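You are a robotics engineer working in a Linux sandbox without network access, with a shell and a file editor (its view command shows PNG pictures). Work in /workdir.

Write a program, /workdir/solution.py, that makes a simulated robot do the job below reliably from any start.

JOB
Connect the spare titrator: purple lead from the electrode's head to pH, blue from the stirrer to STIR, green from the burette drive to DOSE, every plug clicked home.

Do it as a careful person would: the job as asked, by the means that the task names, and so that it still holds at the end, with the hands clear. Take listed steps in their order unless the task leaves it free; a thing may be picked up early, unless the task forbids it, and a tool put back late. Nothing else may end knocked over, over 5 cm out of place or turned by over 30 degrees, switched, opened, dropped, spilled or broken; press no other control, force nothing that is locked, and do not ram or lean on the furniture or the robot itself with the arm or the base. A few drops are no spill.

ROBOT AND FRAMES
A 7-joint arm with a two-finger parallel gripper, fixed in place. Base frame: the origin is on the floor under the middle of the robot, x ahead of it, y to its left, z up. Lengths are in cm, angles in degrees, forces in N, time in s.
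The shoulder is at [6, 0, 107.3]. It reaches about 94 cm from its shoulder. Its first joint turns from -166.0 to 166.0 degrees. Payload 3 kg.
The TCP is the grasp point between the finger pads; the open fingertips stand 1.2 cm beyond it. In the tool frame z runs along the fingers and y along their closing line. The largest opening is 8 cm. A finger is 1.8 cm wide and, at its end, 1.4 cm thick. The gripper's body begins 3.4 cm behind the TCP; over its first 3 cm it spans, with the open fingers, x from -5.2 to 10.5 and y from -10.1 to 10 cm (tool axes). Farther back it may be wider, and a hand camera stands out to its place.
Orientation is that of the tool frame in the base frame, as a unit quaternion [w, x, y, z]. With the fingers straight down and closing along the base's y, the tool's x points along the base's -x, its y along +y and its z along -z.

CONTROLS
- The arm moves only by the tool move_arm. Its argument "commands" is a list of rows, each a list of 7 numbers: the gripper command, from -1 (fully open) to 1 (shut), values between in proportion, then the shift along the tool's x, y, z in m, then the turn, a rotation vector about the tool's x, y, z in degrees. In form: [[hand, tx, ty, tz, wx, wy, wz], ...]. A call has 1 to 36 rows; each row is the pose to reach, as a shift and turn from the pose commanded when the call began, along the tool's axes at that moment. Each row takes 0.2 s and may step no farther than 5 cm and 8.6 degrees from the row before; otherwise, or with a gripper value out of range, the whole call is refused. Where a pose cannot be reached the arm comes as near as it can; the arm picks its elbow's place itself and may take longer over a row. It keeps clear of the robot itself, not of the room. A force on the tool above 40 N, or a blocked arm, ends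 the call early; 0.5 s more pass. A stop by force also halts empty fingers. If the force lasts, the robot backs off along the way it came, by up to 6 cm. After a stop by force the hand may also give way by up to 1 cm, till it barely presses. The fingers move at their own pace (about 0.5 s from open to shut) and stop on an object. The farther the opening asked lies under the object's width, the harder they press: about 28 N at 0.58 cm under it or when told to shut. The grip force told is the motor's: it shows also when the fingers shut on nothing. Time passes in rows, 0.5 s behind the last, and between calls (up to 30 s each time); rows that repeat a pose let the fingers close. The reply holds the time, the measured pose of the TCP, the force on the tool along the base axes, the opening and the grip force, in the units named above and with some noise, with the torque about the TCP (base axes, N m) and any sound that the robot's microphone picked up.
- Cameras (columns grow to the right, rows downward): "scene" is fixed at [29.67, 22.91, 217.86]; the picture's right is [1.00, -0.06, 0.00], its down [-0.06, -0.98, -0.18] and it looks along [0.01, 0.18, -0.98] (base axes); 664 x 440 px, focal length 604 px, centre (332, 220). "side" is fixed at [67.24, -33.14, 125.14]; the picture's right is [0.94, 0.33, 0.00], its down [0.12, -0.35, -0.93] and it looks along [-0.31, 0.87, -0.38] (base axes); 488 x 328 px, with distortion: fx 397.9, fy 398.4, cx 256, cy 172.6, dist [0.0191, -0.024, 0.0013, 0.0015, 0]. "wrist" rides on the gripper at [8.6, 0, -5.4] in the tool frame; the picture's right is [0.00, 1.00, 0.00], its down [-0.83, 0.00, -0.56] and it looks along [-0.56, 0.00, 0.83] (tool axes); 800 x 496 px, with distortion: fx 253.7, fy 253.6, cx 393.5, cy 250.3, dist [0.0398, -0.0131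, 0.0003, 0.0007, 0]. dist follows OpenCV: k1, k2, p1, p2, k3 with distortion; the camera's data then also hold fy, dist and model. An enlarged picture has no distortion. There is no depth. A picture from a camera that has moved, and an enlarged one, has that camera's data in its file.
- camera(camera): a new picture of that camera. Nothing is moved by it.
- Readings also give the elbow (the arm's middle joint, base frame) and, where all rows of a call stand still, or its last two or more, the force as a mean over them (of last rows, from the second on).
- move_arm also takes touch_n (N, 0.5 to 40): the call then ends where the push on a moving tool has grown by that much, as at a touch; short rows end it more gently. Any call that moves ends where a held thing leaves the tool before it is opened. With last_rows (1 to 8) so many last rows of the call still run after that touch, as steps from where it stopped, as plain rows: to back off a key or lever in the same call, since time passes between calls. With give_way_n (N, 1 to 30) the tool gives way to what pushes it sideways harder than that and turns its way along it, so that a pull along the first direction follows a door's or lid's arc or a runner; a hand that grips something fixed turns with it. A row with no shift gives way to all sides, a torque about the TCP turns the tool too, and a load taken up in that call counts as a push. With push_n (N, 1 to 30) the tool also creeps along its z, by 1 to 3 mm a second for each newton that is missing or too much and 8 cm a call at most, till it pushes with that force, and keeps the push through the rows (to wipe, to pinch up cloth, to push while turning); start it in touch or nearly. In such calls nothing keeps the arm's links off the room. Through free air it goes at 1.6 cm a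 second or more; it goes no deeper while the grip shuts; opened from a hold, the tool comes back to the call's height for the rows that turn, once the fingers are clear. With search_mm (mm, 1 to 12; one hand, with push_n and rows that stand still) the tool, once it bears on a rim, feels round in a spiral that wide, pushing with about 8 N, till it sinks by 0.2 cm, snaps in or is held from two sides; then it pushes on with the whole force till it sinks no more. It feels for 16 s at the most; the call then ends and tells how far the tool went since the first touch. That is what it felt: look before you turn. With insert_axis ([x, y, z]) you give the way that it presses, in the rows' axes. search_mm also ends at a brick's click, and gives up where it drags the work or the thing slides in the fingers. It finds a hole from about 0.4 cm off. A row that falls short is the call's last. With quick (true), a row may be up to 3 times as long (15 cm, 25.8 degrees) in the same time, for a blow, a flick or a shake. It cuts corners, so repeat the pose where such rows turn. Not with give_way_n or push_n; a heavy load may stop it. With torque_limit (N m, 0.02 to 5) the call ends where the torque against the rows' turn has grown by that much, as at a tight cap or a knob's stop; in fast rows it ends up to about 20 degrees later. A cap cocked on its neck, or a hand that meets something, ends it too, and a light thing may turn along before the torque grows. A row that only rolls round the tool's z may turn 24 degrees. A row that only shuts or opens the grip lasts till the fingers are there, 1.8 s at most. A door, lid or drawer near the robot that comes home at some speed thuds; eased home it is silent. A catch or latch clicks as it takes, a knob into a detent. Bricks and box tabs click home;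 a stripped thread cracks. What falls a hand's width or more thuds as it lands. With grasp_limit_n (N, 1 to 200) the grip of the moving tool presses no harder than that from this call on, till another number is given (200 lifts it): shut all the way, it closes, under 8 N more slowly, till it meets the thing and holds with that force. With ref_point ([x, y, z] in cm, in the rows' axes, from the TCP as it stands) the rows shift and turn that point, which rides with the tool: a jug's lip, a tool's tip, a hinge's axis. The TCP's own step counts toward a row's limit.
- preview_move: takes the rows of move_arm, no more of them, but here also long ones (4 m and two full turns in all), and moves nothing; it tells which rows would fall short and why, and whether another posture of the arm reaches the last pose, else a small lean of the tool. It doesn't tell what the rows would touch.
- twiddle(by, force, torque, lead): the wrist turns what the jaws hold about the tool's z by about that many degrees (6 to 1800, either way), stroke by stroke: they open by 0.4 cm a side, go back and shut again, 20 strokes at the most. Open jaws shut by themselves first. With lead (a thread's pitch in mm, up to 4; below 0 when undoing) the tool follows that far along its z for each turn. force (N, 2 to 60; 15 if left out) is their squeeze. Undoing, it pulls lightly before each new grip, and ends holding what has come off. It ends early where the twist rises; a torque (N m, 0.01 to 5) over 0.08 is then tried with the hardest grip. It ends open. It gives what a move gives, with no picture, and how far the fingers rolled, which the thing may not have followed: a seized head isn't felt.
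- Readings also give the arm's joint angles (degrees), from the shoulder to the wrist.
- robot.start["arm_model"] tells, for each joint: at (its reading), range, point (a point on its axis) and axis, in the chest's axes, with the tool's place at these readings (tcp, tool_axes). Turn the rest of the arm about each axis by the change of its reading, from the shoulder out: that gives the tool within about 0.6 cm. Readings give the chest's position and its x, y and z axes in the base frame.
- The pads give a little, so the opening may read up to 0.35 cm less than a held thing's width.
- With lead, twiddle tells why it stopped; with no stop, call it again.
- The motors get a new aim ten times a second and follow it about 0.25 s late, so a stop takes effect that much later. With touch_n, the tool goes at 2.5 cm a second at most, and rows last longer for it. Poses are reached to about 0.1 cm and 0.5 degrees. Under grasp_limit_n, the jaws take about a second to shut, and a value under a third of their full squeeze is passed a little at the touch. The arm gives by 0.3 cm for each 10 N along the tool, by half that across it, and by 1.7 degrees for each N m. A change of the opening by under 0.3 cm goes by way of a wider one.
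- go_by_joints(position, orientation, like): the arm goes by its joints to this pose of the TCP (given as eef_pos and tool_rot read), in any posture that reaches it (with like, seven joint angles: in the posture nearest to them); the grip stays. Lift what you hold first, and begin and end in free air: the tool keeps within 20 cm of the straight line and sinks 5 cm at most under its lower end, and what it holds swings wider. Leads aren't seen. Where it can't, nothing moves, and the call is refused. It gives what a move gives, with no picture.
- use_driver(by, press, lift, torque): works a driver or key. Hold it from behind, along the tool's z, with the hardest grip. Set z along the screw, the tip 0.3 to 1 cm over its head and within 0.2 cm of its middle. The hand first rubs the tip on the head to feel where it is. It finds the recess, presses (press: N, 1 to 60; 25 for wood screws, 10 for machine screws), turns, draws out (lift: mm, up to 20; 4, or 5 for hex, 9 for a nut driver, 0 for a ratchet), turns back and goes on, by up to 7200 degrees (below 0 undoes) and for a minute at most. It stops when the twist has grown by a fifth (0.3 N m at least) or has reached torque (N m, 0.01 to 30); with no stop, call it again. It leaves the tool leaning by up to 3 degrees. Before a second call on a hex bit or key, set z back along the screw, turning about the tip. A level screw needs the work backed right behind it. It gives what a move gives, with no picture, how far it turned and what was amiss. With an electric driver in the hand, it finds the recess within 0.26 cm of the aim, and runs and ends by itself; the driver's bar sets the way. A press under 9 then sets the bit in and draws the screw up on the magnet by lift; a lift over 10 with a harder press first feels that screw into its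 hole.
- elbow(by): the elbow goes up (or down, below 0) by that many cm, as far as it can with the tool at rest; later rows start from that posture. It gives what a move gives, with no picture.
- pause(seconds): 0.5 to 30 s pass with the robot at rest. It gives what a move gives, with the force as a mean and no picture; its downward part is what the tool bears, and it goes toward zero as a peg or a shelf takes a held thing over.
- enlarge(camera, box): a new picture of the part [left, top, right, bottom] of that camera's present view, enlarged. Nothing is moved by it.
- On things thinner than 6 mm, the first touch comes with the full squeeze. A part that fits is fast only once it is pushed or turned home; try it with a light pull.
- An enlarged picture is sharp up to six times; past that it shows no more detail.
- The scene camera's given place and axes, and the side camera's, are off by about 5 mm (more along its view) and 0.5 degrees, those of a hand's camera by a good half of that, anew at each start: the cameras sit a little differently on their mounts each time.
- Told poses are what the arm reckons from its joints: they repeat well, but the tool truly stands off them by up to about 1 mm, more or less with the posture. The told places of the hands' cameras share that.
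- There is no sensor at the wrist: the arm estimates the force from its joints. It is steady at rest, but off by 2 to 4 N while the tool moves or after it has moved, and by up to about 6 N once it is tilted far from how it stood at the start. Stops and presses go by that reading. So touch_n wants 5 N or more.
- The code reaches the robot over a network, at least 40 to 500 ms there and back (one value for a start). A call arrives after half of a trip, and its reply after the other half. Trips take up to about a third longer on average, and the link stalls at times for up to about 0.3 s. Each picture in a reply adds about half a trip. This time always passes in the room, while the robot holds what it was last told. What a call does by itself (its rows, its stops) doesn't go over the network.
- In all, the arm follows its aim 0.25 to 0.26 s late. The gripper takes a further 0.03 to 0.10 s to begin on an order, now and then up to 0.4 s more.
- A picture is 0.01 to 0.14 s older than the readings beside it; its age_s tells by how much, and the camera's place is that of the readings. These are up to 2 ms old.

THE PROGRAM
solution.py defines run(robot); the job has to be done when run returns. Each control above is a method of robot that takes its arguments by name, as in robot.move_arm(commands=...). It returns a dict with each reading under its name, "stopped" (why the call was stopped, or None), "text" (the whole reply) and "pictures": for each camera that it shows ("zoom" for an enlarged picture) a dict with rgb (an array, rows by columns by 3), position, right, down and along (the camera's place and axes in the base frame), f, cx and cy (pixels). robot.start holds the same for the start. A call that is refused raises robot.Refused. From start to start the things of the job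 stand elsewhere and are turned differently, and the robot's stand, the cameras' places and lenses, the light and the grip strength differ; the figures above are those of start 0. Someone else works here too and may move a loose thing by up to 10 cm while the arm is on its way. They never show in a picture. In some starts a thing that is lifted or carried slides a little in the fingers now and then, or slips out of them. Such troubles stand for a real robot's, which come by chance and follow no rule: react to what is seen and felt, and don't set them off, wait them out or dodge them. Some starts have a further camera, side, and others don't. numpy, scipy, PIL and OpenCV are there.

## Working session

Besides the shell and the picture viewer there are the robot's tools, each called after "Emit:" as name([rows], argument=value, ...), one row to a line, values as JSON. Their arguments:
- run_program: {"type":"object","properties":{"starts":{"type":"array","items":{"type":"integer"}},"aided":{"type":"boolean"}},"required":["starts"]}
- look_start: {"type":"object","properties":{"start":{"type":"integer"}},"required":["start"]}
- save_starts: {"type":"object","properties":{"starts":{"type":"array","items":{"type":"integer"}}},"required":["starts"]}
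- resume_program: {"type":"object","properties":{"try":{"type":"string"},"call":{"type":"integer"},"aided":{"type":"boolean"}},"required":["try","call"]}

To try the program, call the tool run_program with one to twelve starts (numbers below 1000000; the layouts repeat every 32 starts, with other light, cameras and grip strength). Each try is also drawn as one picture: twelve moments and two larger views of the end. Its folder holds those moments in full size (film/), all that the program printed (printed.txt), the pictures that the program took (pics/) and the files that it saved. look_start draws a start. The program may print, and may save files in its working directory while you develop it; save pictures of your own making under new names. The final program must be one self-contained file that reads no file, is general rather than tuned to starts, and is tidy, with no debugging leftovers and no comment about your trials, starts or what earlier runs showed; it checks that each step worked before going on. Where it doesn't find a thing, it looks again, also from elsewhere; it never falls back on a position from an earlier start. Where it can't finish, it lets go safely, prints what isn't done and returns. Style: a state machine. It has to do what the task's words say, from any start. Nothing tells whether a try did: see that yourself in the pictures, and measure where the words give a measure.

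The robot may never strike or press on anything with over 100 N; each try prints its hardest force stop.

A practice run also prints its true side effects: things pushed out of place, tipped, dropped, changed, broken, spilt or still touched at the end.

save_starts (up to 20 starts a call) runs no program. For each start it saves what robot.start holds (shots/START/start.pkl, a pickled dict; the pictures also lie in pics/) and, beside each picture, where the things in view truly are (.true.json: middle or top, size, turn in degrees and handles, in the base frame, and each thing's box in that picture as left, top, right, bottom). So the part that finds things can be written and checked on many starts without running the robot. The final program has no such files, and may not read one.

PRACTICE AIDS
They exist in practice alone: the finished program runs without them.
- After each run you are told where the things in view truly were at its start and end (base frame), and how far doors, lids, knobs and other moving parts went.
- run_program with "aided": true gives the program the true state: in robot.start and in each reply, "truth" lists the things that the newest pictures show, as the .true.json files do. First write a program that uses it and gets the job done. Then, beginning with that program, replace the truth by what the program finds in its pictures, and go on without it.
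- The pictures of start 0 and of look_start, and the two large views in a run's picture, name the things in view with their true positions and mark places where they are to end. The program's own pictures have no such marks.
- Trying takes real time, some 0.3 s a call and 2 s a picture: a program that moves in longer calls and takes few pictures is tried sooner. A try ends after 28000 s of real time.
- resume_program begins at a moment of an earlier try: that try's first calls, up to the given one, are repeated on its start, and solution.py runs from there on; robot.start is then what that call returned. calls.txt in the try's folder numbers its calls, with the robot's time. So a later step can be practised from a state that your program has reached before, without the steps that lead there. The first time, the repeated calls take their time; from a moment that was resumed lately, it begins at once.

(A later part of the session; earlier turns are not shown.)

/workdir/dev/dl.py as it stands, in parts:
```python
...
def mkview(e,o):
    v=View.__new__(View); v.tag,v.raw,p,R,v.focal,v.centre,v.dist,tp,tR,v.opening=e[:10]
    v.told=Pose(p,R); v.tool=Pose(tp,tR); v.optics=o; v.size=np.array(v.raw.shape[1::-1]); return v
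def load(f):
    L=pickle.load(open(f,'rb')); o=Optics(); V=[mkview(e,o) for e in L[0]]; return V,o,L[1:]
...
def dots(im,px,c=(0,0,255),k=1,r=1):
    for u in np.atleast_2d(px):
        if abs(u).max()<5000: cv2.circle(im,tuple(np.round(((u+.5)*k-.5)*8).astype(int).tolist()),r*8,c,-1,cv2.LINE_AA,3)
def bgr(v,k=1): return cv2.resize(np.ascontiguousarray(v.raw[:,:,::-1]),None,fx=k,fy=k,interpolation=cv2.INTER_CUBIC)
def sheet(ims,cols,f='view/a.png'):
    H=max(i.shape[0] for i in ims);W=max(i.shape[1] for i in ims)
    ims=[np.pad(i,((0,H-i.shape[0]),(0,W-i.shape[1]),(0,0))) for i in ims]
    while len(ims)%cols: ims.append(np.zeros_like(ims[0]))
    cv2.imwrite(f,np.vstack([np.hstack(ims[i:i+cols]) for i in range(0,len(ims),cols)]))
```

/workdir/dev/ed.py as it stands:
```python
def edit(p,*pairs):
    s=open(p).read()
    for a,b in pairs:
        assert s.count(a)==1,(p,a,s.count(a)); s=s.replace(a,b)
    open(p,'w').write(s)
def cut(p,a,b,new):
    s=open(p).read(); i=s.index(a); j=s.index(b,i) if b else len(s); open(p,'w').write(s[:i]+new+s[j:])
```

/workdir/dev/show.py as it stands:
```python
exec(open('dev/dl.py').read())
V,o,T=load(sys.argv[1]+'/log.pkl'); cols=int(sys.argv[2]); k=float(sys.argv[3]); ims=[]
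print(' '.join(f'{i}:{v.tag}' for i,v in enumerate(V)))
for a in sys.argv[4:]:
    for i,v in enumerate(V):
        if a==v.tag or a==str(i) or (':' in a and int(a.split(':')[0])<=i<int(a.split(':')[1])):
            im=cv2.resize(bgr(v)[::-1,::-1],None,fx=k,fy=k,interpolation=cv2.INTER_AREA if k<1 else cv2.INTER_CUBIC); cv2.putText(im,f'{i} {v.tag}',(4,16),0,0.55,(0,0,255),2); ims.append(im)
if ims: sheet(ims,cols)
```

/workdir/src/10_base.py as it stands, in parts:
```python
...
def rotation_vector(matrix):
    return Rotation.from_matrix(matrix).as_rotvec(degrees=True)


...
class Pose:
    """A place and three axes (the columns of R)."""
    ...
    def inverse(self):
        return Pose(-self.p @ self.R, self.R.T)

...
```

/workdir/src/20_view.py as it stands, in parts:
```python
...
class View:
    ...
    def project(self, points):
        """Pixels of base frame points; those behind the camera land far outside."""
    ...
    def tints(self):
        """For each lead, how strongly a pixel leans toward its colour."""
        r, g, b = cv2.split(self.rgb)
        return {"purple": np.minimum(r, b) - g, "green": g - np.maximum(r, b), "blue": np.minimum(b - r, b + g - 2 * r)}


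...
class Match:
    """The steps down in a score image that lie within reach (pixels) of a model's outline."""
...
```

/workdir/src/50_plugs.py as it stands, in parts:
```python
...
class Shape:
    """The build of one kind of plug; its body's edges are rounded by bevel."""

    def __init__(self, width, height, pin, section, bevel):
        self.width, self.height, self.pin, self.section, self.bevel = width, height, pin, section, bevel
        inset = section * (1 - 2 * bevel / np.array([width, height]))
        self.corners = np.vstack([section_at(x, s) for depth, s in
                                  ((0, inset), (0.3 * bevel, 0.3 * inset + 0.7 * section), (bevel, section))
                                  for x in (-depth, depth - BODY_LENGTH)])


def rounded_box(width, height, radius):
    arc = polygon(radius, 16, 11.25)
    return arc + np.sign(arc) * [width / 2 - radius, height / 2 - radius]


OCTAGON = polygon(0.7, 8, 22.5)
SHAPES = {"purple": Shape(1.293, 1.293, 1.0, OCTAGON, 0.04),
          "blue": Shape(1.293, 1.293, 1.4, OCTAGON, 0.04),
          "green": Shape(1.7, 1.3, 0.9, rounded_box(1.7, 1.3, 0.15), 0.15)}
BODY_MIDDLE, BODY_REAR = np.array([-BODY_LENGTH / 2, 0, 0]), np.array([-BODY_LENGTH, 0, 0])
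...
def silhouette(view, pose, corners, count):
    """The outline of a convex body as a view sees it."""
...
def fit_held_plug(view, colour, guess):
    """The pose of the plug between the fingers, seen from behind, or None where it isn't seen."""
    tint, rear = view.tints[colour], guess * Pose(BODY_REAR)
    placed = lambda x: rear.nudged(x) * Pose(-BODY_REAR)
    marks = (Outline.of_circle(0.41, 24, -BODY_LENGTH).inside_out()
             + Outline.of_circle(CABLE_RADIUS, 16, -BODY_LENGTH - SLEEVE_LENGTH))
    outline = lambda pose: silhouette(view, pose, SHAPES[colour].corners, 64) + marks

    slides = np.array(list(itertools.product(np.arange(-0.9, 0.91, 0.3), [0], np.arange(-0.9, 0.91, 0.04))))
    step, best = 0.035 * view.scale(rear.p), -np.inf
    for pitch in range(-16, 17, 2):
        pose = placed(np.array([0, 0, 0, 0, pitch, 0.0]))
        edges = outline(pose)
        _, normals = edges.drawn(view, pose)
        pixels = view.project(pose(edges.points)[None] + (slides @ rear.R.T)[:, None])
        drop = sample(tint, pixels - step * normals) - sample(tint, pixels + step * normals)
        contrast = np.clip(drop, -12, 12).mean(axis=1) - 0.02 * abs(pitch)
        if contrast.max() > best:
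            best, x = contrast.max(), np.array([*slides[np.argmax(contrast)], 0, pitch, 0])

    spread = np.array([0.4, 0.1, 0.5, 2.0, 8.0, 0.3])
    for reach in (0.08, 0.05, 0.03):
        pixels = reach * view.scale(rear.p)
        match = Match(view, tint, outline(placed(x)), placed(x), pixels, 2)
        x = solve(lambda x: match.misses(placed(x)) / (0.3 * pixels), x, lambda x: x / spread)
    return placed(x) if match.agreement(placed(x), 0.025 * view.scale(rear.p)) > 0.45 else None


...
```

```bash
cd /workdir; sed -n 1,130p runs/018_start8/trace.txt | grep -v 'enla\|came' | cut -c1-170
```

```text
search @0  
survey @2  
choose @15  
locate @15 pH 
   #16 t20 move 7 u-0.13 v10.05 z26.96 h-0 F [-1, 1, 0] w 7.99 [75, -22, -30, 149, -14, 51, 11]   
grasp @17 pH u-25.76 v12.08 z0.65 h-94
   #18 t24 move 13 u-24.83 v11.48 z19.70 h-94 F [0, 2, -1] w 3.53 [47, -3, -33, 144, -10, 36, 71]   
     fit_lying_plug u-25.72 v12.05 z0.66 h-94 dip -0.1 seen 1.00
   #20 t26 move 4 u-23.10 v11.97 z4.35 h-94 F [0, 3, -4] w 3.53 [74, 34, -52, 147, -39, 4, 115]   
     fit_lying_plug u-25.70 v12.07 z0.70 h-93 dip -0.2 seen 0.86
   #22 t27 move 1 u-23.03 v11.85 z3.10 h-94 F [-2, 3, -1] w 3.53 [72, 37, -51, 146, -38, 3, 116]   
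   #23 t28 move 3 u-23.15 v11.95 z1.83 h-94 F [1, 3, -2] w 3.53 [72, 39, -49, 146, -31, 1, 111]   
   #24 t29 move 2 u-23.16 v11.96 z1.82 h-94 F [1, 2, -2] w 1.26 [72, 39, -49, 146, -31, 1, 111]   
carry @24 pH 
   #25 t33 move 15 u5.02 v5.59 z8.72 h0 F [-2, 4, -1] w 1.26 [98, 29, -52, 155, -37, -30, 48]   
aim @25 pH 
     fit_held_plug [-0.03, -0.06, 0.01] [-2.1, -0.2, 0.0]
     refit_socket [-0.03, 0.01, 0.01] [0.0, 0.0, 0.0]
   #27 t34 move 3 u5.01 v3.86 z6.08 h-0 F [1, 3, -1] w 1.26 [86, 33, -41, 151, -33, -32, 45]   
insert @27 pH 
   #28 t36 move 4 u5.01 v3.22 z6.11 h-0 F [-5, 1, -1] w 1.26 [86, 33, -40, 150, -34, -31, 46]   
   #29 t40 move 13 u4.99 v2.48 z6.07 h0 F [-5, 2, 0] w 1.26 [84, 32, -38, 148, -35, -30, 46] snap stopped in row 13: the force on the tool changed by as much as was asked
release @29 pH 
   #30 t42 move 2 u4.99 v2.48 z6.07 h0 F [-1, 4, 0] w 2.77 [84, 33, -38, 148, -35, -30, 46]   
   #31 t43 move 2 u5.08 v3.05 z11.57 h0 F [-1, 2, -1] w 2.77 [86, 19, -42, 153, -38, -21, 43]   
choose @31 pH 
check @31 pH 
   #32 t45 move 7 u-3.95 v4.09 z27.09 h0 F [-1, 4, -2] w 2.77 [106, -20, -64, 137, -22, 54, 12]   
     refit_socket [0.0, 0.0, -0.03] [0.0, 0.0, 0.0]
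     fit_seated_plug purple [-0.0, -0.01, 0.01] [-3.4, 0.7, 0.3]
choose @33 pH 
locate @33 the electrode's head 
   #34 t46 move 2 u-3.95 v9.91 z27.01 h-0 F [1, 2, 1] w 2.77 [96, -32, -54, 147, -31, 57, 19]   
     plan_rake plug u36.96 v6.11 z0.65 h77 -> op 6.0 u29.09 v5.60 z1.49 h0 => u29.09 v11.98 z1.49 h0
rake @35 the electrode's head u36.96 v6.11 z0.65 h77
     plan_rake plug u36.96 v6.11 z0.65 h77 -> op 6.0 u29.09 v5.60 z1.49 h0 => u29.09 v11.98 z1.49 h0
   #36 t50 move 12 u29.10 v5.67 z3.57 h-0 F [-2, 6, 0] w 5.98 [116, 39, -41, 135, -43, -10, 86]   
   #37 t52 move 5 u29.09 v5.65 z1.47 h-0 F [0, 4, 0] w 5.98 [117, 43, -41, 134, -41, -13, 86]   
   #38 t54 move 6 u29.05 v11.95 z1.49 h0 F [-1, 2, -1] w 5.98 [132, 45, -49, 143, -35, -18, 88]   
   #39 t55 move 2 u29.15 v11.95 z6.38 h1 F [0, 3, -2] w 5.98 [135, 34, -53, 146, -37, -11, 85]   
locate @39 the electrode's head 
   #40 t57 move 8 u13.94 v10.06 z27.05 h-0 F [0, 4, -2] w 5.98 [133, -37, -66, 142, -39, 61, 49]   
grasp @41 the electrode's head u37.63 v11.87 z0.65 h86
   #42 t61 move 13 u36.52 v10.70 z19.54 h86 F [1, 2, 0] w 3.46 [141, 16, -55, 129, 25, 41, -62]   
     fit_lying_plug u37.45 v11.88 z0.65 h84 dip 0.1 seen 0.59
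   #44 t63 move 4 u34.97 v12.18 z4.34 h84 F [1, 3, -1] w 3.46 [115, 30, -25, 131, 92, 26, -121]   
     fit_lying_plug u37.41 v11.95 z0.75 h86 dip 0.5 seen 0.84
   #46 t64 move 1 u34.80 v12.16 z3.23 h86 F [1, 2, -2] w 3.46 [114, 32, -25, 130, 91, 27, -122]   
   #47 t65 move 3 u34.87 v12.02 z1.94 h86 F [-1, 0, 1] w 3.46 [113, 34, -24, 128, 93, 27, -124]   
   #48 t66 move 2 u34.86 v12.02 z1.95 h86 F [2, -1, 1] w 1.22 [113, 34, -24, 128, 93, 27, -124]   
carry @48 the electrode's head 
   #49 t72 move 18 u22.44 v-1.78 z24.52 h180 F [0, 4, -2] w 1.26 [120, 6, -49, 136, -133, 29, -27]   
aim @49 the electrode's head 
     fit_held_plug NONE
put_down @50 the electrode's head 
   #51 t76 move 17 u34.82 v12.02 z3.52 h86 F [0, 3, -1] w 1.26 [81, 29, 10, 130, 78, 12, -119]   
   #52 t78 move 4 u34.87 v12.08 z1.96 h86 F [2, 2, 1] w 1.26 [82, 32, 8, 129, 81, 12, -121] thud, thud, thud  
   #53 t79 move 2 u34.85 v12.08 z1.96 h86 F [2, 2, 2] w 2.77 [82, 32, 8, 129, 81, 12, -121]   
   #54 t80 move 2 u34.88 v12.04 z6.91 h86 F [0, 3, -1] w 2.77 [84, 23, 6, 134, 70, 15, -110]   
locate @54 the electrode's head 
   #55 t84 move 16 u14.08 v9.96 z27.15 h-0 F [-2, 2, 0] w 2.77 [64, -15, 0, 144, 0, 50, 19]   
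grasp @56 the electrode's head u37.57 v11.70 z0.65 h90
   #57 t88 move 13 u36.58 v11.08 z19.46 h91 F [1, 2, 0] w 3.46 [76, 9, 11, 130, 3, 38, -51]   
     fit_lying_plug u37.47 v11.67 z0.65 h88 dip 0.1 seen 0.61
   #59 t90 move 4 u34.86 v11.69 z4.38 h88 F [0, 0, 0] w 3.46 [51, 33, 36, 136, 44, 2, -97]   
     fit_lying_plug u37.41 v11.72 z0.75 h90 dip 1.8 seen 0.57
   #61 t91 move 1 u34.83 v11.78 z3.27 h90 F [1, 1, -1] w 3.46 [55, 33, 32, 135, 41, 3, -96]   
   #62 t92 move 3 u34.88 v11.75 z1.96 h90 F [0, 2, 0] w 3.46 [55, 36, 32, 134, 41, 1, -96]   
   #63 t93 move 2 u34.84 v11.73 z1.97 h90 F [1, 2, 0] w 1.22 [55, 36, 32, 134, 41, 1, -96]   
carry @63 the electrode's head 
   #64 t98 move 18 u22.67 v-1.86 z24.75 h180 F [-1, 4, -1] w 1.26 [84, 4, -13, 136, -132, 32, -32]   
aim @64 the electrode's head 
     fit_held_plug NONE
put_down @65 the electrode's head 
   #66 t102 move 17 u34.79 v11.83 z3.43 h90 F [0, 0, -1] w 1.26 [57, 33, 31, 134, 48, 4, -101]   
   #67 t104 move 3 u34.88 v11.70 z2.05 h90 F [0, 1, 1] w 1.26 [58, 35, 30, 133, 47, 3, -101]  stopped in row 3: the force on the tool changed by as much as was asked; the
   #68 t105 move 2 u34.79 v11.63 z2.07 h90 F [-1, 2, 0] w 2.74 [58, 35, 30, 133, 47, 3, -101]   
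   #69 t106 move 2 u34.84 v11.74 z7.03 h90 F [-1, 2, 0] w 2.74 [59, 26, 28, 136, 45, 9, -95]   
locate @69 the electrode's head 
   #70 t110 move 16 u13.96 v9.93 z27.02 h0 F [-1, 1, 0] w 2.74 [38, -16, 26, 144, 9, 51, 12]   
grasp @71 the electrode's head u37.66 v11.54 z0.65 h90
   #72 t114 move 13 u36.70 v10.51 z19.55 h90 F [0, 3, 0] w 3.46 [52, 12, 35, 129, -4, 38, -46]   
     fit_lying_plug u37.54 v11.60 z0.65 h89 dip 0.0 seen 0.59
   #74 t116 move 4 u34.88 v11.61 z4.39 h89 F [0, 2, -1] w 3.46 [41, 36, 39, 139, 0, -1, -62]   
     fit_lying_plug u37.51 v11.59 z0.75 h89 dip 0.3 seen 0.90
   #76 t117 move 1 u34.86 v11.64 z3.10 h90 F [0, 3, 0] w 3.46 [42, 38, 37, 138, -1, -2, -63]   
   #77 t118 move 3 u34.98 v11.53 z1.99 h90 F [0, 1, 1] w 3.46 [44, 40, 36, 137, -2, -2, -63]   
   #78 t119 move 2 u34.97 v11.54 z1.98 h90 F [1, 1, 0] w 1.26 [43, 40, 36, 137, -2, -2, -63]   
carry @78 the electrode's head 
   #79 t124 move 18 u22.37 v-1.67 z24.55 h180 F [0, 5, 0] w 1.26 [57, 4, 14, 136, -131, 33, -33]   
aim @79 the electrode's head 
     fit_held_plug [0.19, 0.03, -0.01] [1.8, -0.5, -0.2]
     refit_socket KEPT
   #81 t125 move 3 u22.46 v-4.30 z22.96 h182 F [-1, 4, -2] w 1.26 [56, 9, 14, 132, -138, 33, -30]   
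insert @81 the electrode's head 
   #82 t127 move 3 u22.47 v-4.34 z22.40 h182 F [-1, 4, 2] w 1.26 [56, 10, 14, 132, -139, 33, -29]   
   #83 t130 move 13 u22.46 v-4.34 z21.59 h182 F [-3, 3, 18] w 1.26 [56, 11, 14, 132, -140, 35, -28] snap  
   #84 t131 move 1 u22.46 v-4.33 z21.61 h182 F [-1, 4, 3] w 1.26 [56, 11, 14, 132, -140, 34, -28]   
release @84 the electrode's head 
   #85 t132 move 2 u22.48 v-4.31 z21.45 h182 F [0, 4, -1] w 2.77 [56, 11, 14, 132, -140, 35, -28]   
   #86 t133 move 2 u22.37 v1.23 z22.02 h182 F [-1, 5, -2] w 2.77 [57, 3, 16, 142, -138, 36, -26]   
choose @86 the electrode's head 
check @86 the electrode's head 
   #87 t138 move 22 u30.37 v8.85 z26.57 h22 F [-1, 2, -2] w 2.77 [63, 5, 19, 122, -5, 63, 18]   
   #88 t140 move 3 u31.48 v10.00 z27.10 h-0 F [0, 2, -1] w 2.77 [63, -1, 20, 129, 1, 52, 37]   
     refit_socket KEPT
     fit_seated_plug purple NONE
   #90 t141 move 4 u15.41 v9.87 z26.97 h0 F [-1, 2, 0] w 2.77 [55, -14, 11, 144, 3, 50, 18]   
     refit_socket KEPT
     fit_seated_plug purple NONE
   #92 t143 move 2 u22.56 v10.11 z26.98 h0 F [-2, 1, 0] w 2.77 [58, -9, 16, 138, 4, 51, 26]   
     refit_socket [-0.02, 0.0, -0.06] [0.0, 0.0, 0.0]
     fit_seated_plug purple [-0.03, 0.0, 0.01] [-1.5, 0.5, -0.2]
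choose @93 the electrode's head 
locate @93 the stirrer 
   #94 t144 move 2 u13.94 v9.97 z27.04 h-0 F [-1, 3, 2] w 2.77 [57, -15, 7, 145, 3, 50, 17]   
     plan_rake plug u34.65 v0.58 z0.64 h86 -> NONE
     plan_rake plug u-13.34 v4.26 z0.65 h-95 -> op 3.0 u-9.94 v2.90 z1.49 h0 => u-9.94 v10.26 z1.49 h0
rake @95 STIR u-13.34 v4.26 z0.65 h-95
     plan_rake plug u-13.34 v4.26 z0.65 h-95 -> op 3.0 u-9.94 v2.90 z1.49 h0 => u-9.94 v10.26 z1.49 h0
   #96 t148 move 10 u-10.09 v2.96 z3.65 h-0 F [-2, 4, -3] w 2.95 [68, 31, -26, 133, 126, 14, -121]   
   #97 t150 move 5 u-9.90 v2.94 z1.48 h0 F [-3, 1, 1] w 2.92 [69, 34, -27, 131, 129, 16, -123]   
   #98 t152 move 6 u-9.91 v10.24 z1.53 h-0 F [-1, 2, 0] w 2.95 [73, 29, -32, 143, 138, 21, -133]   
   #99 t153 move 2 u-9.84 v10.18 z6.49 h-0 F [0, 2, -2] w 2.95 [73, 19, -32, 145, 130, 13, -129]   
locate @99 STIR 
   #100 t156 move 8 u-9.88 v10.11 z27.03 h0 F [-2, 3, -1] w 2.95 [18, -18, 14, 147, 5, 50, -17]   
     plan_rake plug u33.91 v0.47 z0.65 h83 -> NONE
     plan_rake plug u-12.75 v11.73 z0.65 h-102 -> op 6.0 u-7.88 v8.00 z1.49 h0 => u-8.01 v13.04 z1.49 h15
rake @101 STIR u-12.75 v11.73 z0.65 h-102
     plan_rake plug u-12.75 v11.73 z0.65 h-102 -> op 6.0 u-7.88 v8.00 z1.49 h0 => u-8.01 v13.04 z1.49 h15
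```

View /workdir/runs/018_start8/film.png

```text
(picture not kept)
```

```bash
cd /workdir && python3 dev/show.py runs/018_start8 2 0.9 locate#17 locate#35 locate#41 locate#56 aim#50 aim#80 | cut -c1-1500; sed -n 131,260p runs/018_start8/trace.txt | cut -c1-150
```

```text
0:search#2 1:survey#4 2:survey#6 3:survey#7 4:survey#9 5:survey#10 6:survey#12 7:survey#13 8:survey#14 9:survey#15 10:locate#17 11:grasp#19 12:grasp#21 13:aim#26 14:check#33 15:locate#35 16:locate#41 17:grasp#43 18:grasp#45 19:aim#50 20:locate#56 21:grasp#58 22:grasp#60 23:aim#65 24:locate#71 25:grasp#73 26:grasp#75 27:aim#80 28:check#89 29:check#91 30:check#93 31:locate#95 32:locate#101 33:locate#107 34:grasp#109 35:grasp#111 36:aim#116 37:locate#122 38:grasp#124 39:grasp#126 40:aim#131 41:locate#137 42:grasp#139 43:grasp#141 44:aim#146 45:check#153 46:locate#155 47:locate#161 48:grasp#163 49:grasp#165 50:aim#170 51:check#177 52:locate#179 53:locate#181 54:locate#183 55:locate#185 56:locate#187 57:locate#189 58:locate#191 59:locate#193 60:locate#195 61:locate#197
   #102 t159 move 8 u-7.82 v7.88 z3.51 h0 F [0, 5, 0] w 5.98 [72, 26, -28, 140, 137, 15, -132]   
   #103 t161 move 5 u-7.92 v8.06 z1.49 h0 F [0, 3, 0] w 5.94 [72, 30, -28, 139, 139, 18, -133]   
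   #104 t163 move 5 u-7.87 v11.16 z1.53 h9 F [0, 5, 0] w 5.98 [72, 27, -30, 145, 135, 23, -140]  stopped in row 5: the force on the tool passed its li
   #105 t164 move 2 u-7.90 v11.18 z6.47 h9 F [-1, 3, 0] w 5.98 [72, 16, -30, 148, 127, 16, -135]   
locate @105 STIR 
   #106 t167 move 8 u-7.86 v9.97 z26.97 h-0 F [-1, 2, -1] w 5.98 [17, -18, 18, 147, 7, 51, -16]   
grasp @107 STIR u-13.08 v12.43 z0.65 h-89
   #108 t171 move 13 u-12.13 v12.40 z19.60 h-88 F [0, 3, 0] w 3.46 [-2, -14, 33, 155, 5, 35, 69]   
     fit_lying_plug u-13.15 v12.42 z0.65 h-89 dip -0.1 seen 0.98
   #110 t173 move 4 u-10.61 v12.55 z4.36 h-89 F [-3, 4, -2] w 3.46 [-68, -44, 126, 154, 39, 9, 68]   
     fit_lying_plug u-13.12 v12.44 z0.74 h-88 dip -0.3 seen 0.63
   #112 t175 move 1 u-10.47 v12.48 z3.20 h-88 F [0, 3, -4] w 3.46 [-72, -44, 130, 153, 40, 6, 67]   
   #113 t176 move 3 u-10.53 v12.53 z1.85 h-88 F [-2, 2, -5] w 3.46 [-75, -45, 133, 152, 40, 4, 67]   
   #114 t177 move 2 u-10.52 v12.55 z1.87 h-88 F [-2, 3, -5] w 1.22 [-75, -45, 133, 152, 40, 4, 67]   
carry @114 STIR 
   #115 t181 move 14 u-0.04 v5.55 z8.68 h-0 F [-1, 1, -4] w 1.22 [-104, -23, 145, 157, -27, -29, 28]   
aim @115 STIR 
     fit_held_plug NONE
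put_down @116 STIR 
   #117 t185 move 14 u-10.45 v12.57 z3.28 h-87 F [0, 3, -5] w 1.26 [-71, -44, 129, 153, 42, 7, 65]   
   #118 t186 move 3 u-10.49 v12.51 z1.94 h-88 F [-1, 3, -4] w 1.26 [-75, -45, 133, 152, 43, 5, 65]   
   #119 t187 move 2 u-10.52 v12.52 z1.94 h-88 F [-1, 5, -4] w 2.77 [-75, -45, 133, 152, 43, 5, 65]   
   #120 t188 move 2 u-10.54 v12.60 z6.90 h-88 F [0, 3, -4] w 2.77 [-62, -42, 119, 155, 40, 12, 65]   
locate @120 STIR 
   #121 t192 move 16 u-10.49 v9.92 z27.05 h-0 F [0, 0, -1] w 2.77 [1, -19, 30, 146, 12, 51, -23]   
grasp @122 STIR u-13.08 v12.41 z0.65 h-89
   #123 t196 move 13 u-12.07 v12.24 z19.55 h-89 F [0, 2, -2] w 3.46 [-19, -18, 52, 154, 15, 37, 63]   
     fit_lying_plug u-13.17 v12.38 z0.66 h-89 dip -0.1 seen 0.90
   #125 t198 move 4 u-10.60 v12.41 z4.39 h-89 F [0, 4, -3] w 3.46 [-76, -36, 123, 156, -4, 6, 100]   
     fit_lying_plug u-13.16 v12.39 z0.70 h-88 dip 0.0 seen 0.70
   #127 t199 move 1 u-10.51 v12.55 z3.15 h-87 F [0, 2, -3] w 3.46 [-79, -37, 126, 156, -4, 3, 100]   
   #128 t201 move 3 u-10.56 v12.50 z1.84 h-88 F [-2, 4, -2] w 3.46 [-82, -39, 130, 155, -4, 2, 101]   
   #129 t202 move 2 u-10.56 v12.50 z1.85 h-87 F [-2, 5, -5] w 1.22 [-82, -39, 130, 154, -4, 2, 100]   
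carry @129 STIR 
   #130 t205 move 14 u-0.01 v5.51 z8.64 h-0 F [1, 1, -1] w 1.22 [-92, -29, 130, 155, -40, -33, 44]   
aim @130 STIR 
     fit_held_plug NONE
put_down @131 STIR 
   #132 t209 move 14 u-10.55 v12.55 z3.32 h-87 F [-2, 2, -4] w 1.22 [-77, -38, 128, 156, 12, 4, 86]   
   #133 t211 move 3 u-10.57 v12.53 z1.84 h-88 F [-2, 3, -1] w 1.22 [-80, -40, 132, 154, 13, 2, 87]  stopped in row 3: the force on the tool changed by
   #134 t212 move 2 u-10.57 v12.52 z1.84 h-88 F [-2, 2, -2] w 2.84 [-80, -40, 132, 154, 13, 2, 87]   
   #135 t213 move 2 u-10.60 v12.50 z6.86 h-88 F [-1, 3, -4] w 2.84 [-68, -35, 118, 157, 12, 9, 84]   
locate @135 STIR 
   #136 t217 move 16 u-10.47 v9.98 z26.91 h0 F [1, 2, -1] w 2.84 [8, -18, 23, 146, 9, 51, -21]   
grasp @137 STIR u-13.08 v12.39 z0.65 h-88
   #138 t221 move 13 u-12.07 v12.32 z19.73 h-88 F [1, 1, 1] w 3.53 [-11, -16, 43, 155, 11, 35, 64]   
     fit_lying_plug u-13.19 v12.35 z0.66 h-88 dip -0.0 seen 0.90
   #140 t224 move 4 u-10.67 v12.51 z4.29 h-88 F [-1, 5, -2] w 3.53 [-69, -44, 126, 153, 43, 9, 64]   
     fit_lying_plug u-13.15 v12.35 z0.73 h-86 dip 0.2 seen 0.61
   #142 t225 move 1 u-10.49 v12.52 z3.21 h-86 F [1, 3, -3] w 3.53 [-72, -44, 130, 153, 43, 6, 62]   
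   #143 t226 move 3 u-10.52 v12.47 z1.85 h-86 F [-2, 4, -2] w 3.53 [-76, -45, 134, 152, 44, 4, 62]   
   #144 t228 move 2 u-10.54 v12.52 z1.87 h-86 F [-3, 5, -2] w 1.22 [-76, -45, 134, 152, 44, 3, 62]   
carry @144 STIR 
   #145 t231 move 14 u-0.01 v5.61 z8.55 h0 F [-1, 4, -2] w 1.22 [-107, -23, 147, 158, -24, -29, 25]   
aim @145 STIR 
     fit_held_plug [-0.12, -0.01, -0.0] [1.4, -0.6, -0.1]
     refit_socket [0.05, -0.02, -0.05] [0.0, 0.0, 0.0]
   #147 t233 move 3 u-0.03 v4.22 z6.10 h-0 F [-2, 3, 0] w 1.22 [-109, -28, 151, 154, -22, -30, 25]   
insert @147 STIR 
   #148 t234 move 5 u0.03 v3.15 z6.15 h-0 F [-8, 4, 1] w 1.22 [-110, -28, 151, 152, -23, -28, 26]   
   #149 t238 move 13 u0.03 v2.50 z6.11 h0 F [-1, 5, -1] w 1.22 [-110, -29, 152, 151, -24, -27, 26] snap stopped in row 13: the force on the tool chang
release @149 STIR 
   #150 t239 move 2 u-0.00 v2.49 z6.08 h0 F [-2, 4, 0] w 2.84 [-110, -29, 152, 151, -24, -27, 26]   
   #151 t240 move 2 u0.09 v3.00 z11.55 h0 F [0, 3, -1] w 2.84 [-106, -16, 147, 155, -25, -19, 24]   
choose @151 STIR 
check @151 STIR 
   #152 t243 move 7 u-9.08 v4.06 z26.97 h0 F [-2, 5, -1] w 2.84 [-65, 35, 104, 134, -38, 61, 17]   
     refit_socket [0.05, -0.0, -0.08] [0.0, 0.0, 0.0]
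     fit_seated_plug blue [-0.02, -0.0, 0.0] [-3.4, 1.1, 0.5]
choose @153 STIR 
locate @153 the stirrer 
   #154 t244 move 2 u-9.09 v9.97 z26.98 h-0 F [1, 2, -1] w 2.84 [-79, 42, 115, 145, -43, 63, 21]   
     plan_rake plug u32.18 v-0.09 z0.64 h50 -> op 6.0 u23.56 v2.90 z1.49 h0 => u23.56 v12.28 z1.49 h0
rake @155 the stirrer u32.18 v-0.09 z0.64 h50
     plan_rake plug u32.18 v-0.09 z0.64 h50 -> op 6.0 u23.56 v2.90 z1.49 h0 => u23.56 v12.28 z1.49 h0
   #156 t248 move 12 u23.62 v3.22 z3.46 h0 F [0, 5, 1] w 6.05 [-74, -37, 148, 140, -11, -14, 49]   
   #157 t250 move 4 u23.56 v2.81 z1.54 h-0 F [-2, 5, 0] w 6.05 [-75, -41, 149, 138, -11, -16, 50]   
   #158 t252 move 8 u23.55 v12.36 z1.49 h-0 F [0, 3, 0] w 6.05 [-59, -39, 144, 152, -3, -23, 52]   
   #159 t253 move 2 u23.60 v12.33 z6.44 h0 F [0, 4, -1] w 6.05 [-52, -29, 136, 156, -2, -17, 48]   
locate @159 the stirrer 
   #160 t256 move 8 u14.08 v10.06 z27.07 h0 F [0, 4, -2] w 6.05 [29, -18, 35, 144, 13, 51, 9]   
grasp @161 the stirrer u33.04 v8.45 z0.64 h48
   #162 t258 move 7 u32.00 v8.68 z19.54 h48 F [-2, 3, -3] w 3.53 [38, 9, 44, 133, -10, 36, -4]   
     fit_lying_plug u32.98 v8.50 z0.65 h47 dip 0.1 seen 0.61
   #164 t260 move 4 u31.04 v10.19 z4.37 h47 F [-1, 3, 2] w 3.53 [85, 31, -11, 142, -37, -22, 22]   
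     fit_lying_plug u32.92 v8.50 z0.77 h47 dip 0.2 seen 0.64
   #166 t261 move 1 u31.03 v10.28 z3.23 h47 F [-1, 2, 0] w 3.53 [87, 33, -13, 142, -34, -23, 21]   
   #167 t263 move 3 u31.00 v10.25 z1.91 h47 F [0, 3, 0] w 3.53 [87, 36, -13, 141, -34, -25, 20]   
   #168 t264 move 2 u31.00 v10.25 z1.91 h47 F [1, 4, 0] w 1.22 [87, 36, -13, 141, -34, -25, 20]   
carry @168 the stirrer 
   #169 t266 move 8 u22.55 v5.59 z8.66 h0 F [-1, 3, -2] w 1.22 [113, 26, -37, 148, 1, -10, 36]   
aim @169 the stirrer 
     fit_held_plug [-0.01, 0.0, 0.07] [0.6, -2.6, -0.1]
     refit_socket [-0.03, -0.04, 0.0] [0.0, 0.0, 0.0]
   #171 t268 move 3 u22.43 v4.28 z6.07 h0 F [-2, 3, -1] w 1.22 [104, 29, -29, 143, -1, -8, 36]   
insert @171 the stirrer 
   #172 t269 move 5 u22.47 v3.97 z6.06 h0 F [-2, 3, 2] w 1.22 [103, 29, -29, 143, -1, -7, 35]  stopped in row 4: the force on the tool changed by as m
   #173 t278 move 3 u22.54 v2.42 z6.28 h-0 F [-3, 4, -1] w 1.26 [98, 28, -25, 139, -1, -1, 34] snap stopped in row 3: it sank and bears again, or is h
release @173 the stirrer 
   #174 t279 move 2 u22.54 v2.42 z6.28 h-0 F [-2, 0, 1] w 2.77 [98, 28, -25, 139, -1, -1, 34]   
   #175 t280 move 2 u22.53 v2.89 z11.81 h-0 F [0, 3, -2] w 2.77 [106, 19, -34, 142, -4, 5, 34]   
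choose @175 the stirrer 
check @175 the stirrer 
   #176 t282 move 7 u31.54 v3.95 z26.97 h-0 F [1, 2, -2] w 2.77 [119, 9, -41, 119, 8, 54, 29]   
     refit_socket [-0.02, -0.05, 0.04] [0.0, 0.0, 0.0]
     fit_seated_plug blue [0.01, 0.01, -0.0] [-15.5, 0.1, 0.3]
choose @177 the stirrer 
locate @177 the burette drive 
   #178 t285 move 6 u14.04 v9.95 z26.98 h0 F [-2, 4, -2] w 2.77 [111, -21, -46, 144, -19, 53, 33]   
   #180 t286 move 2 u8.94 v10.01 z27.03 h-0 F [-2, 3, -1] w 2.77 [107, -26, -48, 146, -23, 54, 30]   
   #182 t288 move 6 u28.11 v10.03 z26.97 h-0 F [0, 2, 1] w 2.77 [122, -5, -41, 133, -5, 52, 38]   
   #184 t291 move 10 u-9.12 v9.87 z26.75 h0 F [-1, 4, -1] w 2.77 [94, -33, -60, 145, -33, 58, 13]   
   #186 t294 move 4 u-25.90 v10.00 z27.01 h-0 F [-1, 2, -1] w 2.77 [94, -32, -77, 134, -36, 60, -5]   
locate @187 the burette drive 
   #188 t297 move 4 u-14.04 v10.00 z26.97 h-0 F [-1, 1, 0] w 2.77 [92, -33, -63, 143, -35, 59, 8]   
   #190 t298 move 2 u-9.08 v10.04 z26.96 h-0 F [-1, 0, -2] w 2.77 [93, -33, -58, 145, -33, 58, 13]   
   #192 t300 move 4 u-26.04 v9.93 z27.02 h0 F [2, 3, -2] w 2.77 [95, -31, -78, 133, -36, 60, -6]   
   #194 t303 move 8 u9.08 v10.08 z26.83 h0 F [1, 2, -2] w 2.77 [106, -25, -47, 146, -24, 54, 31]   
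   #196 t306 move 6 u28.01 v10.04 z27.04 h-0 F [1, 3, -2] w 2.77 [121, -6, -41, 133, -4, 52, 38]   
locate @197 the burette drive 
```

View /workdir/view/a.png

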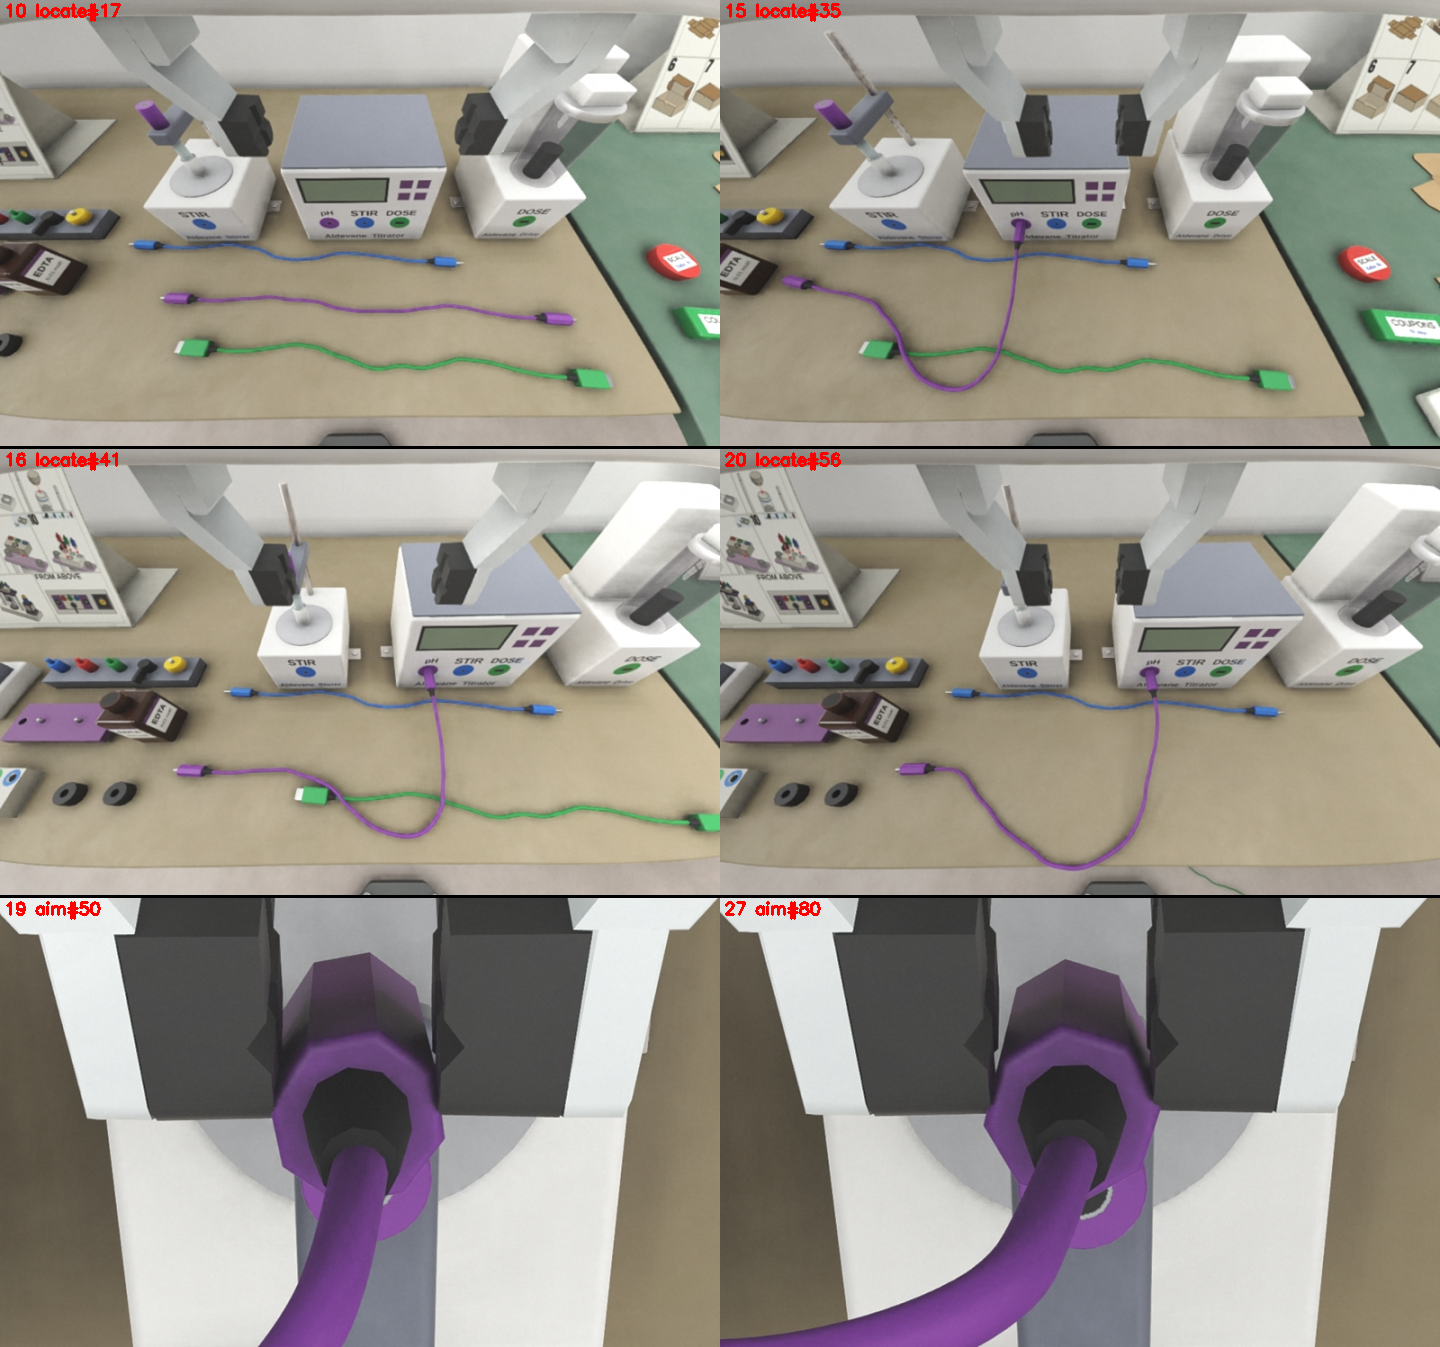

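```bash
cd /workdir && ls runs/018_start8; sed -n 103,106p runs/018_start8/calls.txt; python3 dev/show.py runs/018_start8 3 0.6 28 29 30 32 33 36 40 44 50 17 18 35 >/dev/null
```

```text
calls.txt
film
film.png
log.pkl
pics
printed.txt
solution.py
states.pkl
trace.txt
103 161.0 s move_arm
104 162.7 s move_arm
105 164.2 s move_arm
106 166.8 s move_arm
```

View /workdir/view/a.png

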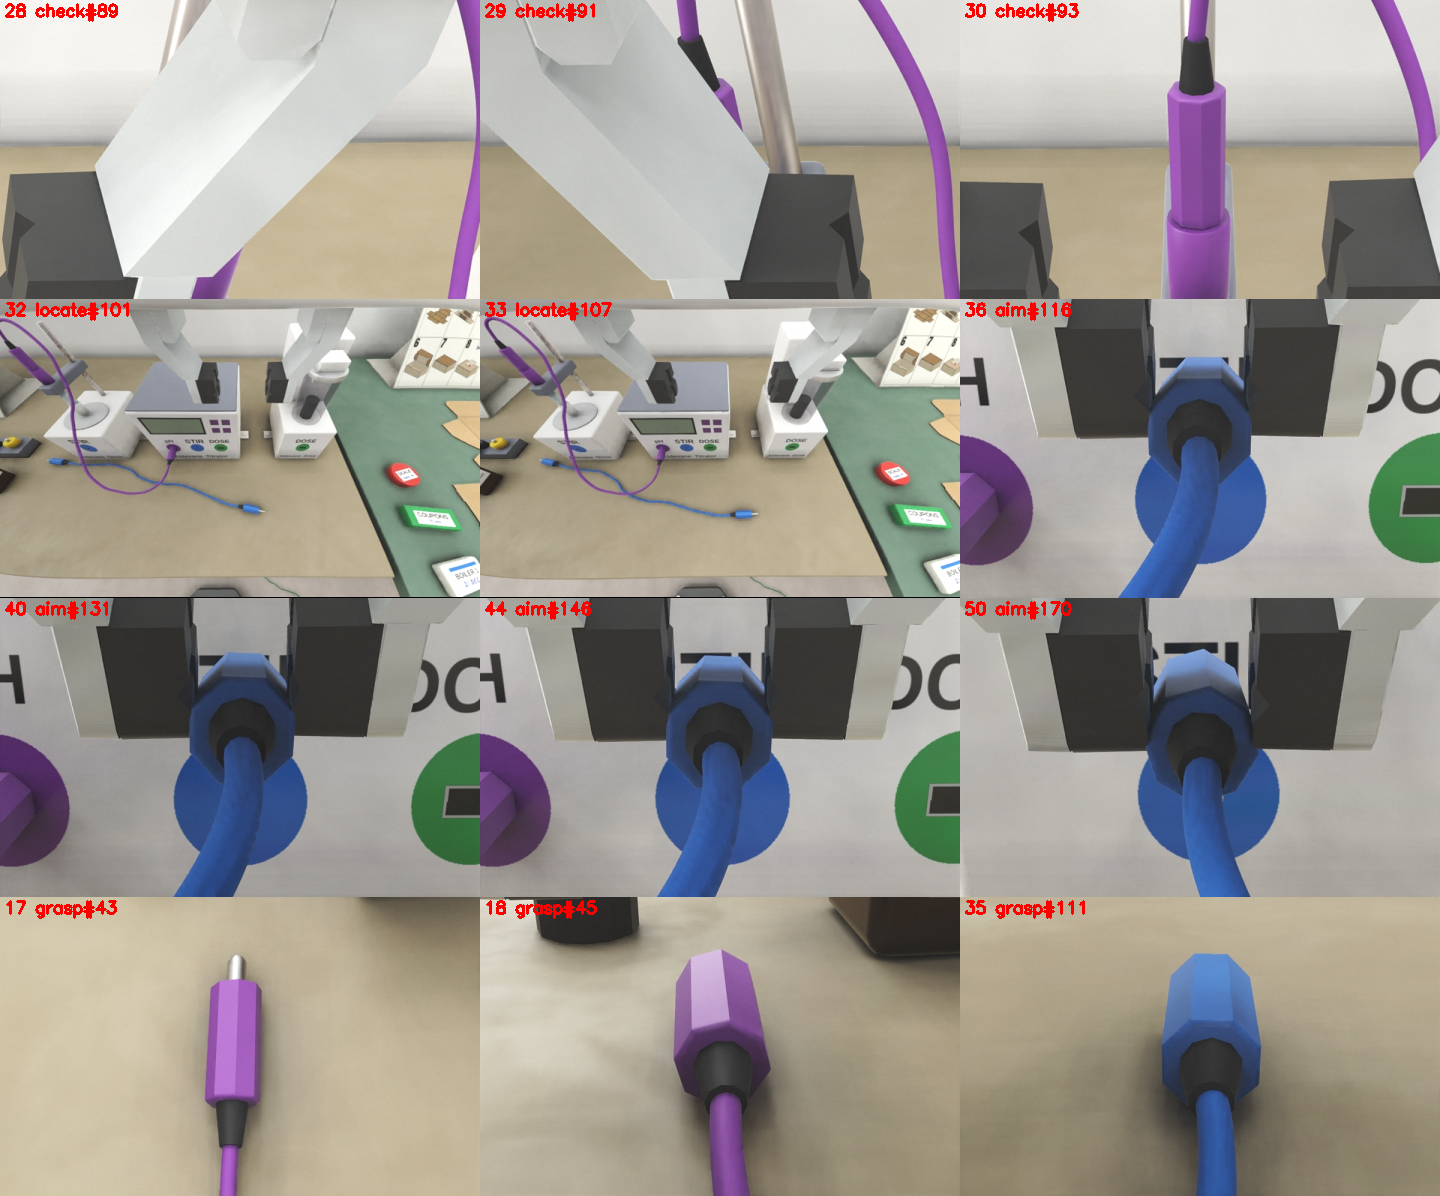

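```bash
cd /workdir && python3 - <<'E'
exec(open('dev/ed.py').read())
edit('src/50_plugs.py',
("""    def __init__(self, width, height, pin, section, bevel):
        self.width, self.height, self.pin, self.section, self.bevel = width, height, pin, section, bevel
""","""    def __init__(self, width, height, pin, section, bevel, rolls):
        self.width, self.height, self.pin, self.rolls = width, height, pin, rolls
        self.roll_spread = 2.0 if len(rolls) == 1 else 30.0
"""),
('''SHAPES = {"purple": Shape(1.293, 1.293, 1.0, OCTAGON, 0.04),
          "blue": Shape(1.293, 1.293, 1.4, OCTAGON, 0.04),
          "green": Shape(1.7, 1.3, 0.9, rounded_box(1.7, 1.3, 0.15), 0.15)}''',
'''SHAPES = {"purple": Shape(1.293, 1.293, 1.0, OCTAGON, 0.04, (0, -11, 11, 22)),
          "blue": Shape(1.293, 1.293, 1.4, OCTAGON, 0.04, (0, -11, 11, 22)),
          "green": Shape(1.7, 1.3, 0.9, rounded_box(1.7, 1.3, 0.15), 0.15, (0,))}'''),
("""    for pitch in range(-16, 17, 2):
        pose = placed(np.array([0, 0, 0, 0, pitch, 0.0]))""","""    for roll, pitch in itertools.product(shape.rolls, range(-16, 17, 2)):
        pose = placed(np.array([0, 0, 0, roll, pitch, 0.0]))"""),
("np.array([*slides[np.argmax(contrast)], 0, pitch, 0])","np.array([*slides[np.argmax(contrast)], roll, pitch, 0])"),
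("spread = np.array([0.4, 0.1, 0.5, 2.0, 8.0, 0.3])","spread = np.array([0.4, 0.1, 0.5, shape.roll_spread, 8.0, 0.3])"),
("    tint, rear = view.tints[colour], guess * Pose(BODY_REAR)\n","    shape, tint, rear = SHAPES[colour], view.tints[colour], guess * Pose(BODY_REAR)\n"),
("silhouette(view, pose, SHAPES[colour].corners, 64) + marks","silhouette(view, pose, shape.corners, 64) + marks"))
E
cat > dev/t_held.py <<'E'
exec(open('dev/dl.py').read())
ims=[]
for arg in sys.argv[1:]:
  d=glob.glob(f'/workdir/runs/{arg}*')[0]; S=pickle.load(open(d+'/states.pkl','rb')); L=pickle.load(open(d+'/log.pkl','rb'))[0]
  for c,(j,n) in S.items():
    if n!='aim': continue
    job=pickle.loads(j); v=[mkview(e,job.arm.optics) for e in L if e[0]==f'aim#{c+1}'][0]
    g=v.tool*job.held; col=job.socket.colour; t=time.time()
    keep=[]; A=Match.agreement
    def ag(s,p,w): r=A(s,p,w); keep.append((s,p,r)); return r
    Match.agreement=ag; r=fit_held_plug(v,col,g); Match.agreement=A
    m,p,a=keep[-1]; dd=g.inverse()*p
    print(arg,c,col,r is not None,dd.p.round(2),rotation_vector(dd.R).round(1),'agree %.2f'%a,'%.1fs'%(time.time()-t))
    px=v.project(p(SHAPES[col].corners)); lo=np.clip(px.min(0)-25,0,None).astype(int); hi=(px.max(0)+25).astype(int)
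    k=380/max(hi-lo); im=bgr(v,k); dots(im,v.project(p(m.points)),(0,255,255),k,2); dots(im,m.found,(0,0,255),k,1); dots(im,v.project(p(silhouette(v,p,SHAPES[col].corners,64).points)),(255,255,255),k,1)
    ims.append(np.ascontiguousarray(im[int(lo[1]*k):int(hi[1]*k),int(lo[0]*k):int(hi[0]*k)][::-1,::-1]))
sheet(ims,4 if len(ims)<=8 else 6)
E
python3 dev/t_held.py 018
```

```text
018 25 purple True [-0.04 -0.06  0.01] [-2.4 -0.1  0. ] agree 0.56 0.2s
018 49 purple False [ 0.02 -0.01 -0.78] [-11.5  13.4  -0.1] agree 0.29 0.2s
018 64 purple False [ 0.1  -0.   -0.04] [23.2 -5.4  0.1] agree 0.37 0.2s
018 79 purple True [ 0.25  0.04 -0.03] [16.1 -0.4  0.1] agree 0.59 0.2s
018 115 blue False [-0.03 -0.01 -0.4 ] [ 1.3  4.8 -0.3] agree 0.40 0.2s
018 130 blue False [-0.08 -0.03 -0.4 ] [0.8 4.6 0.1] agree 0.34 0.2s
018 145 blue True [-0.07 -0.01 -0.  ] [ 2.3 -0.5 -0.2] agree 0.47 0.2s
018 169 blue False [-0.1   0.01  0.08] [ 2.6 -2.4  0.1] agree 0.44 0.2s
```

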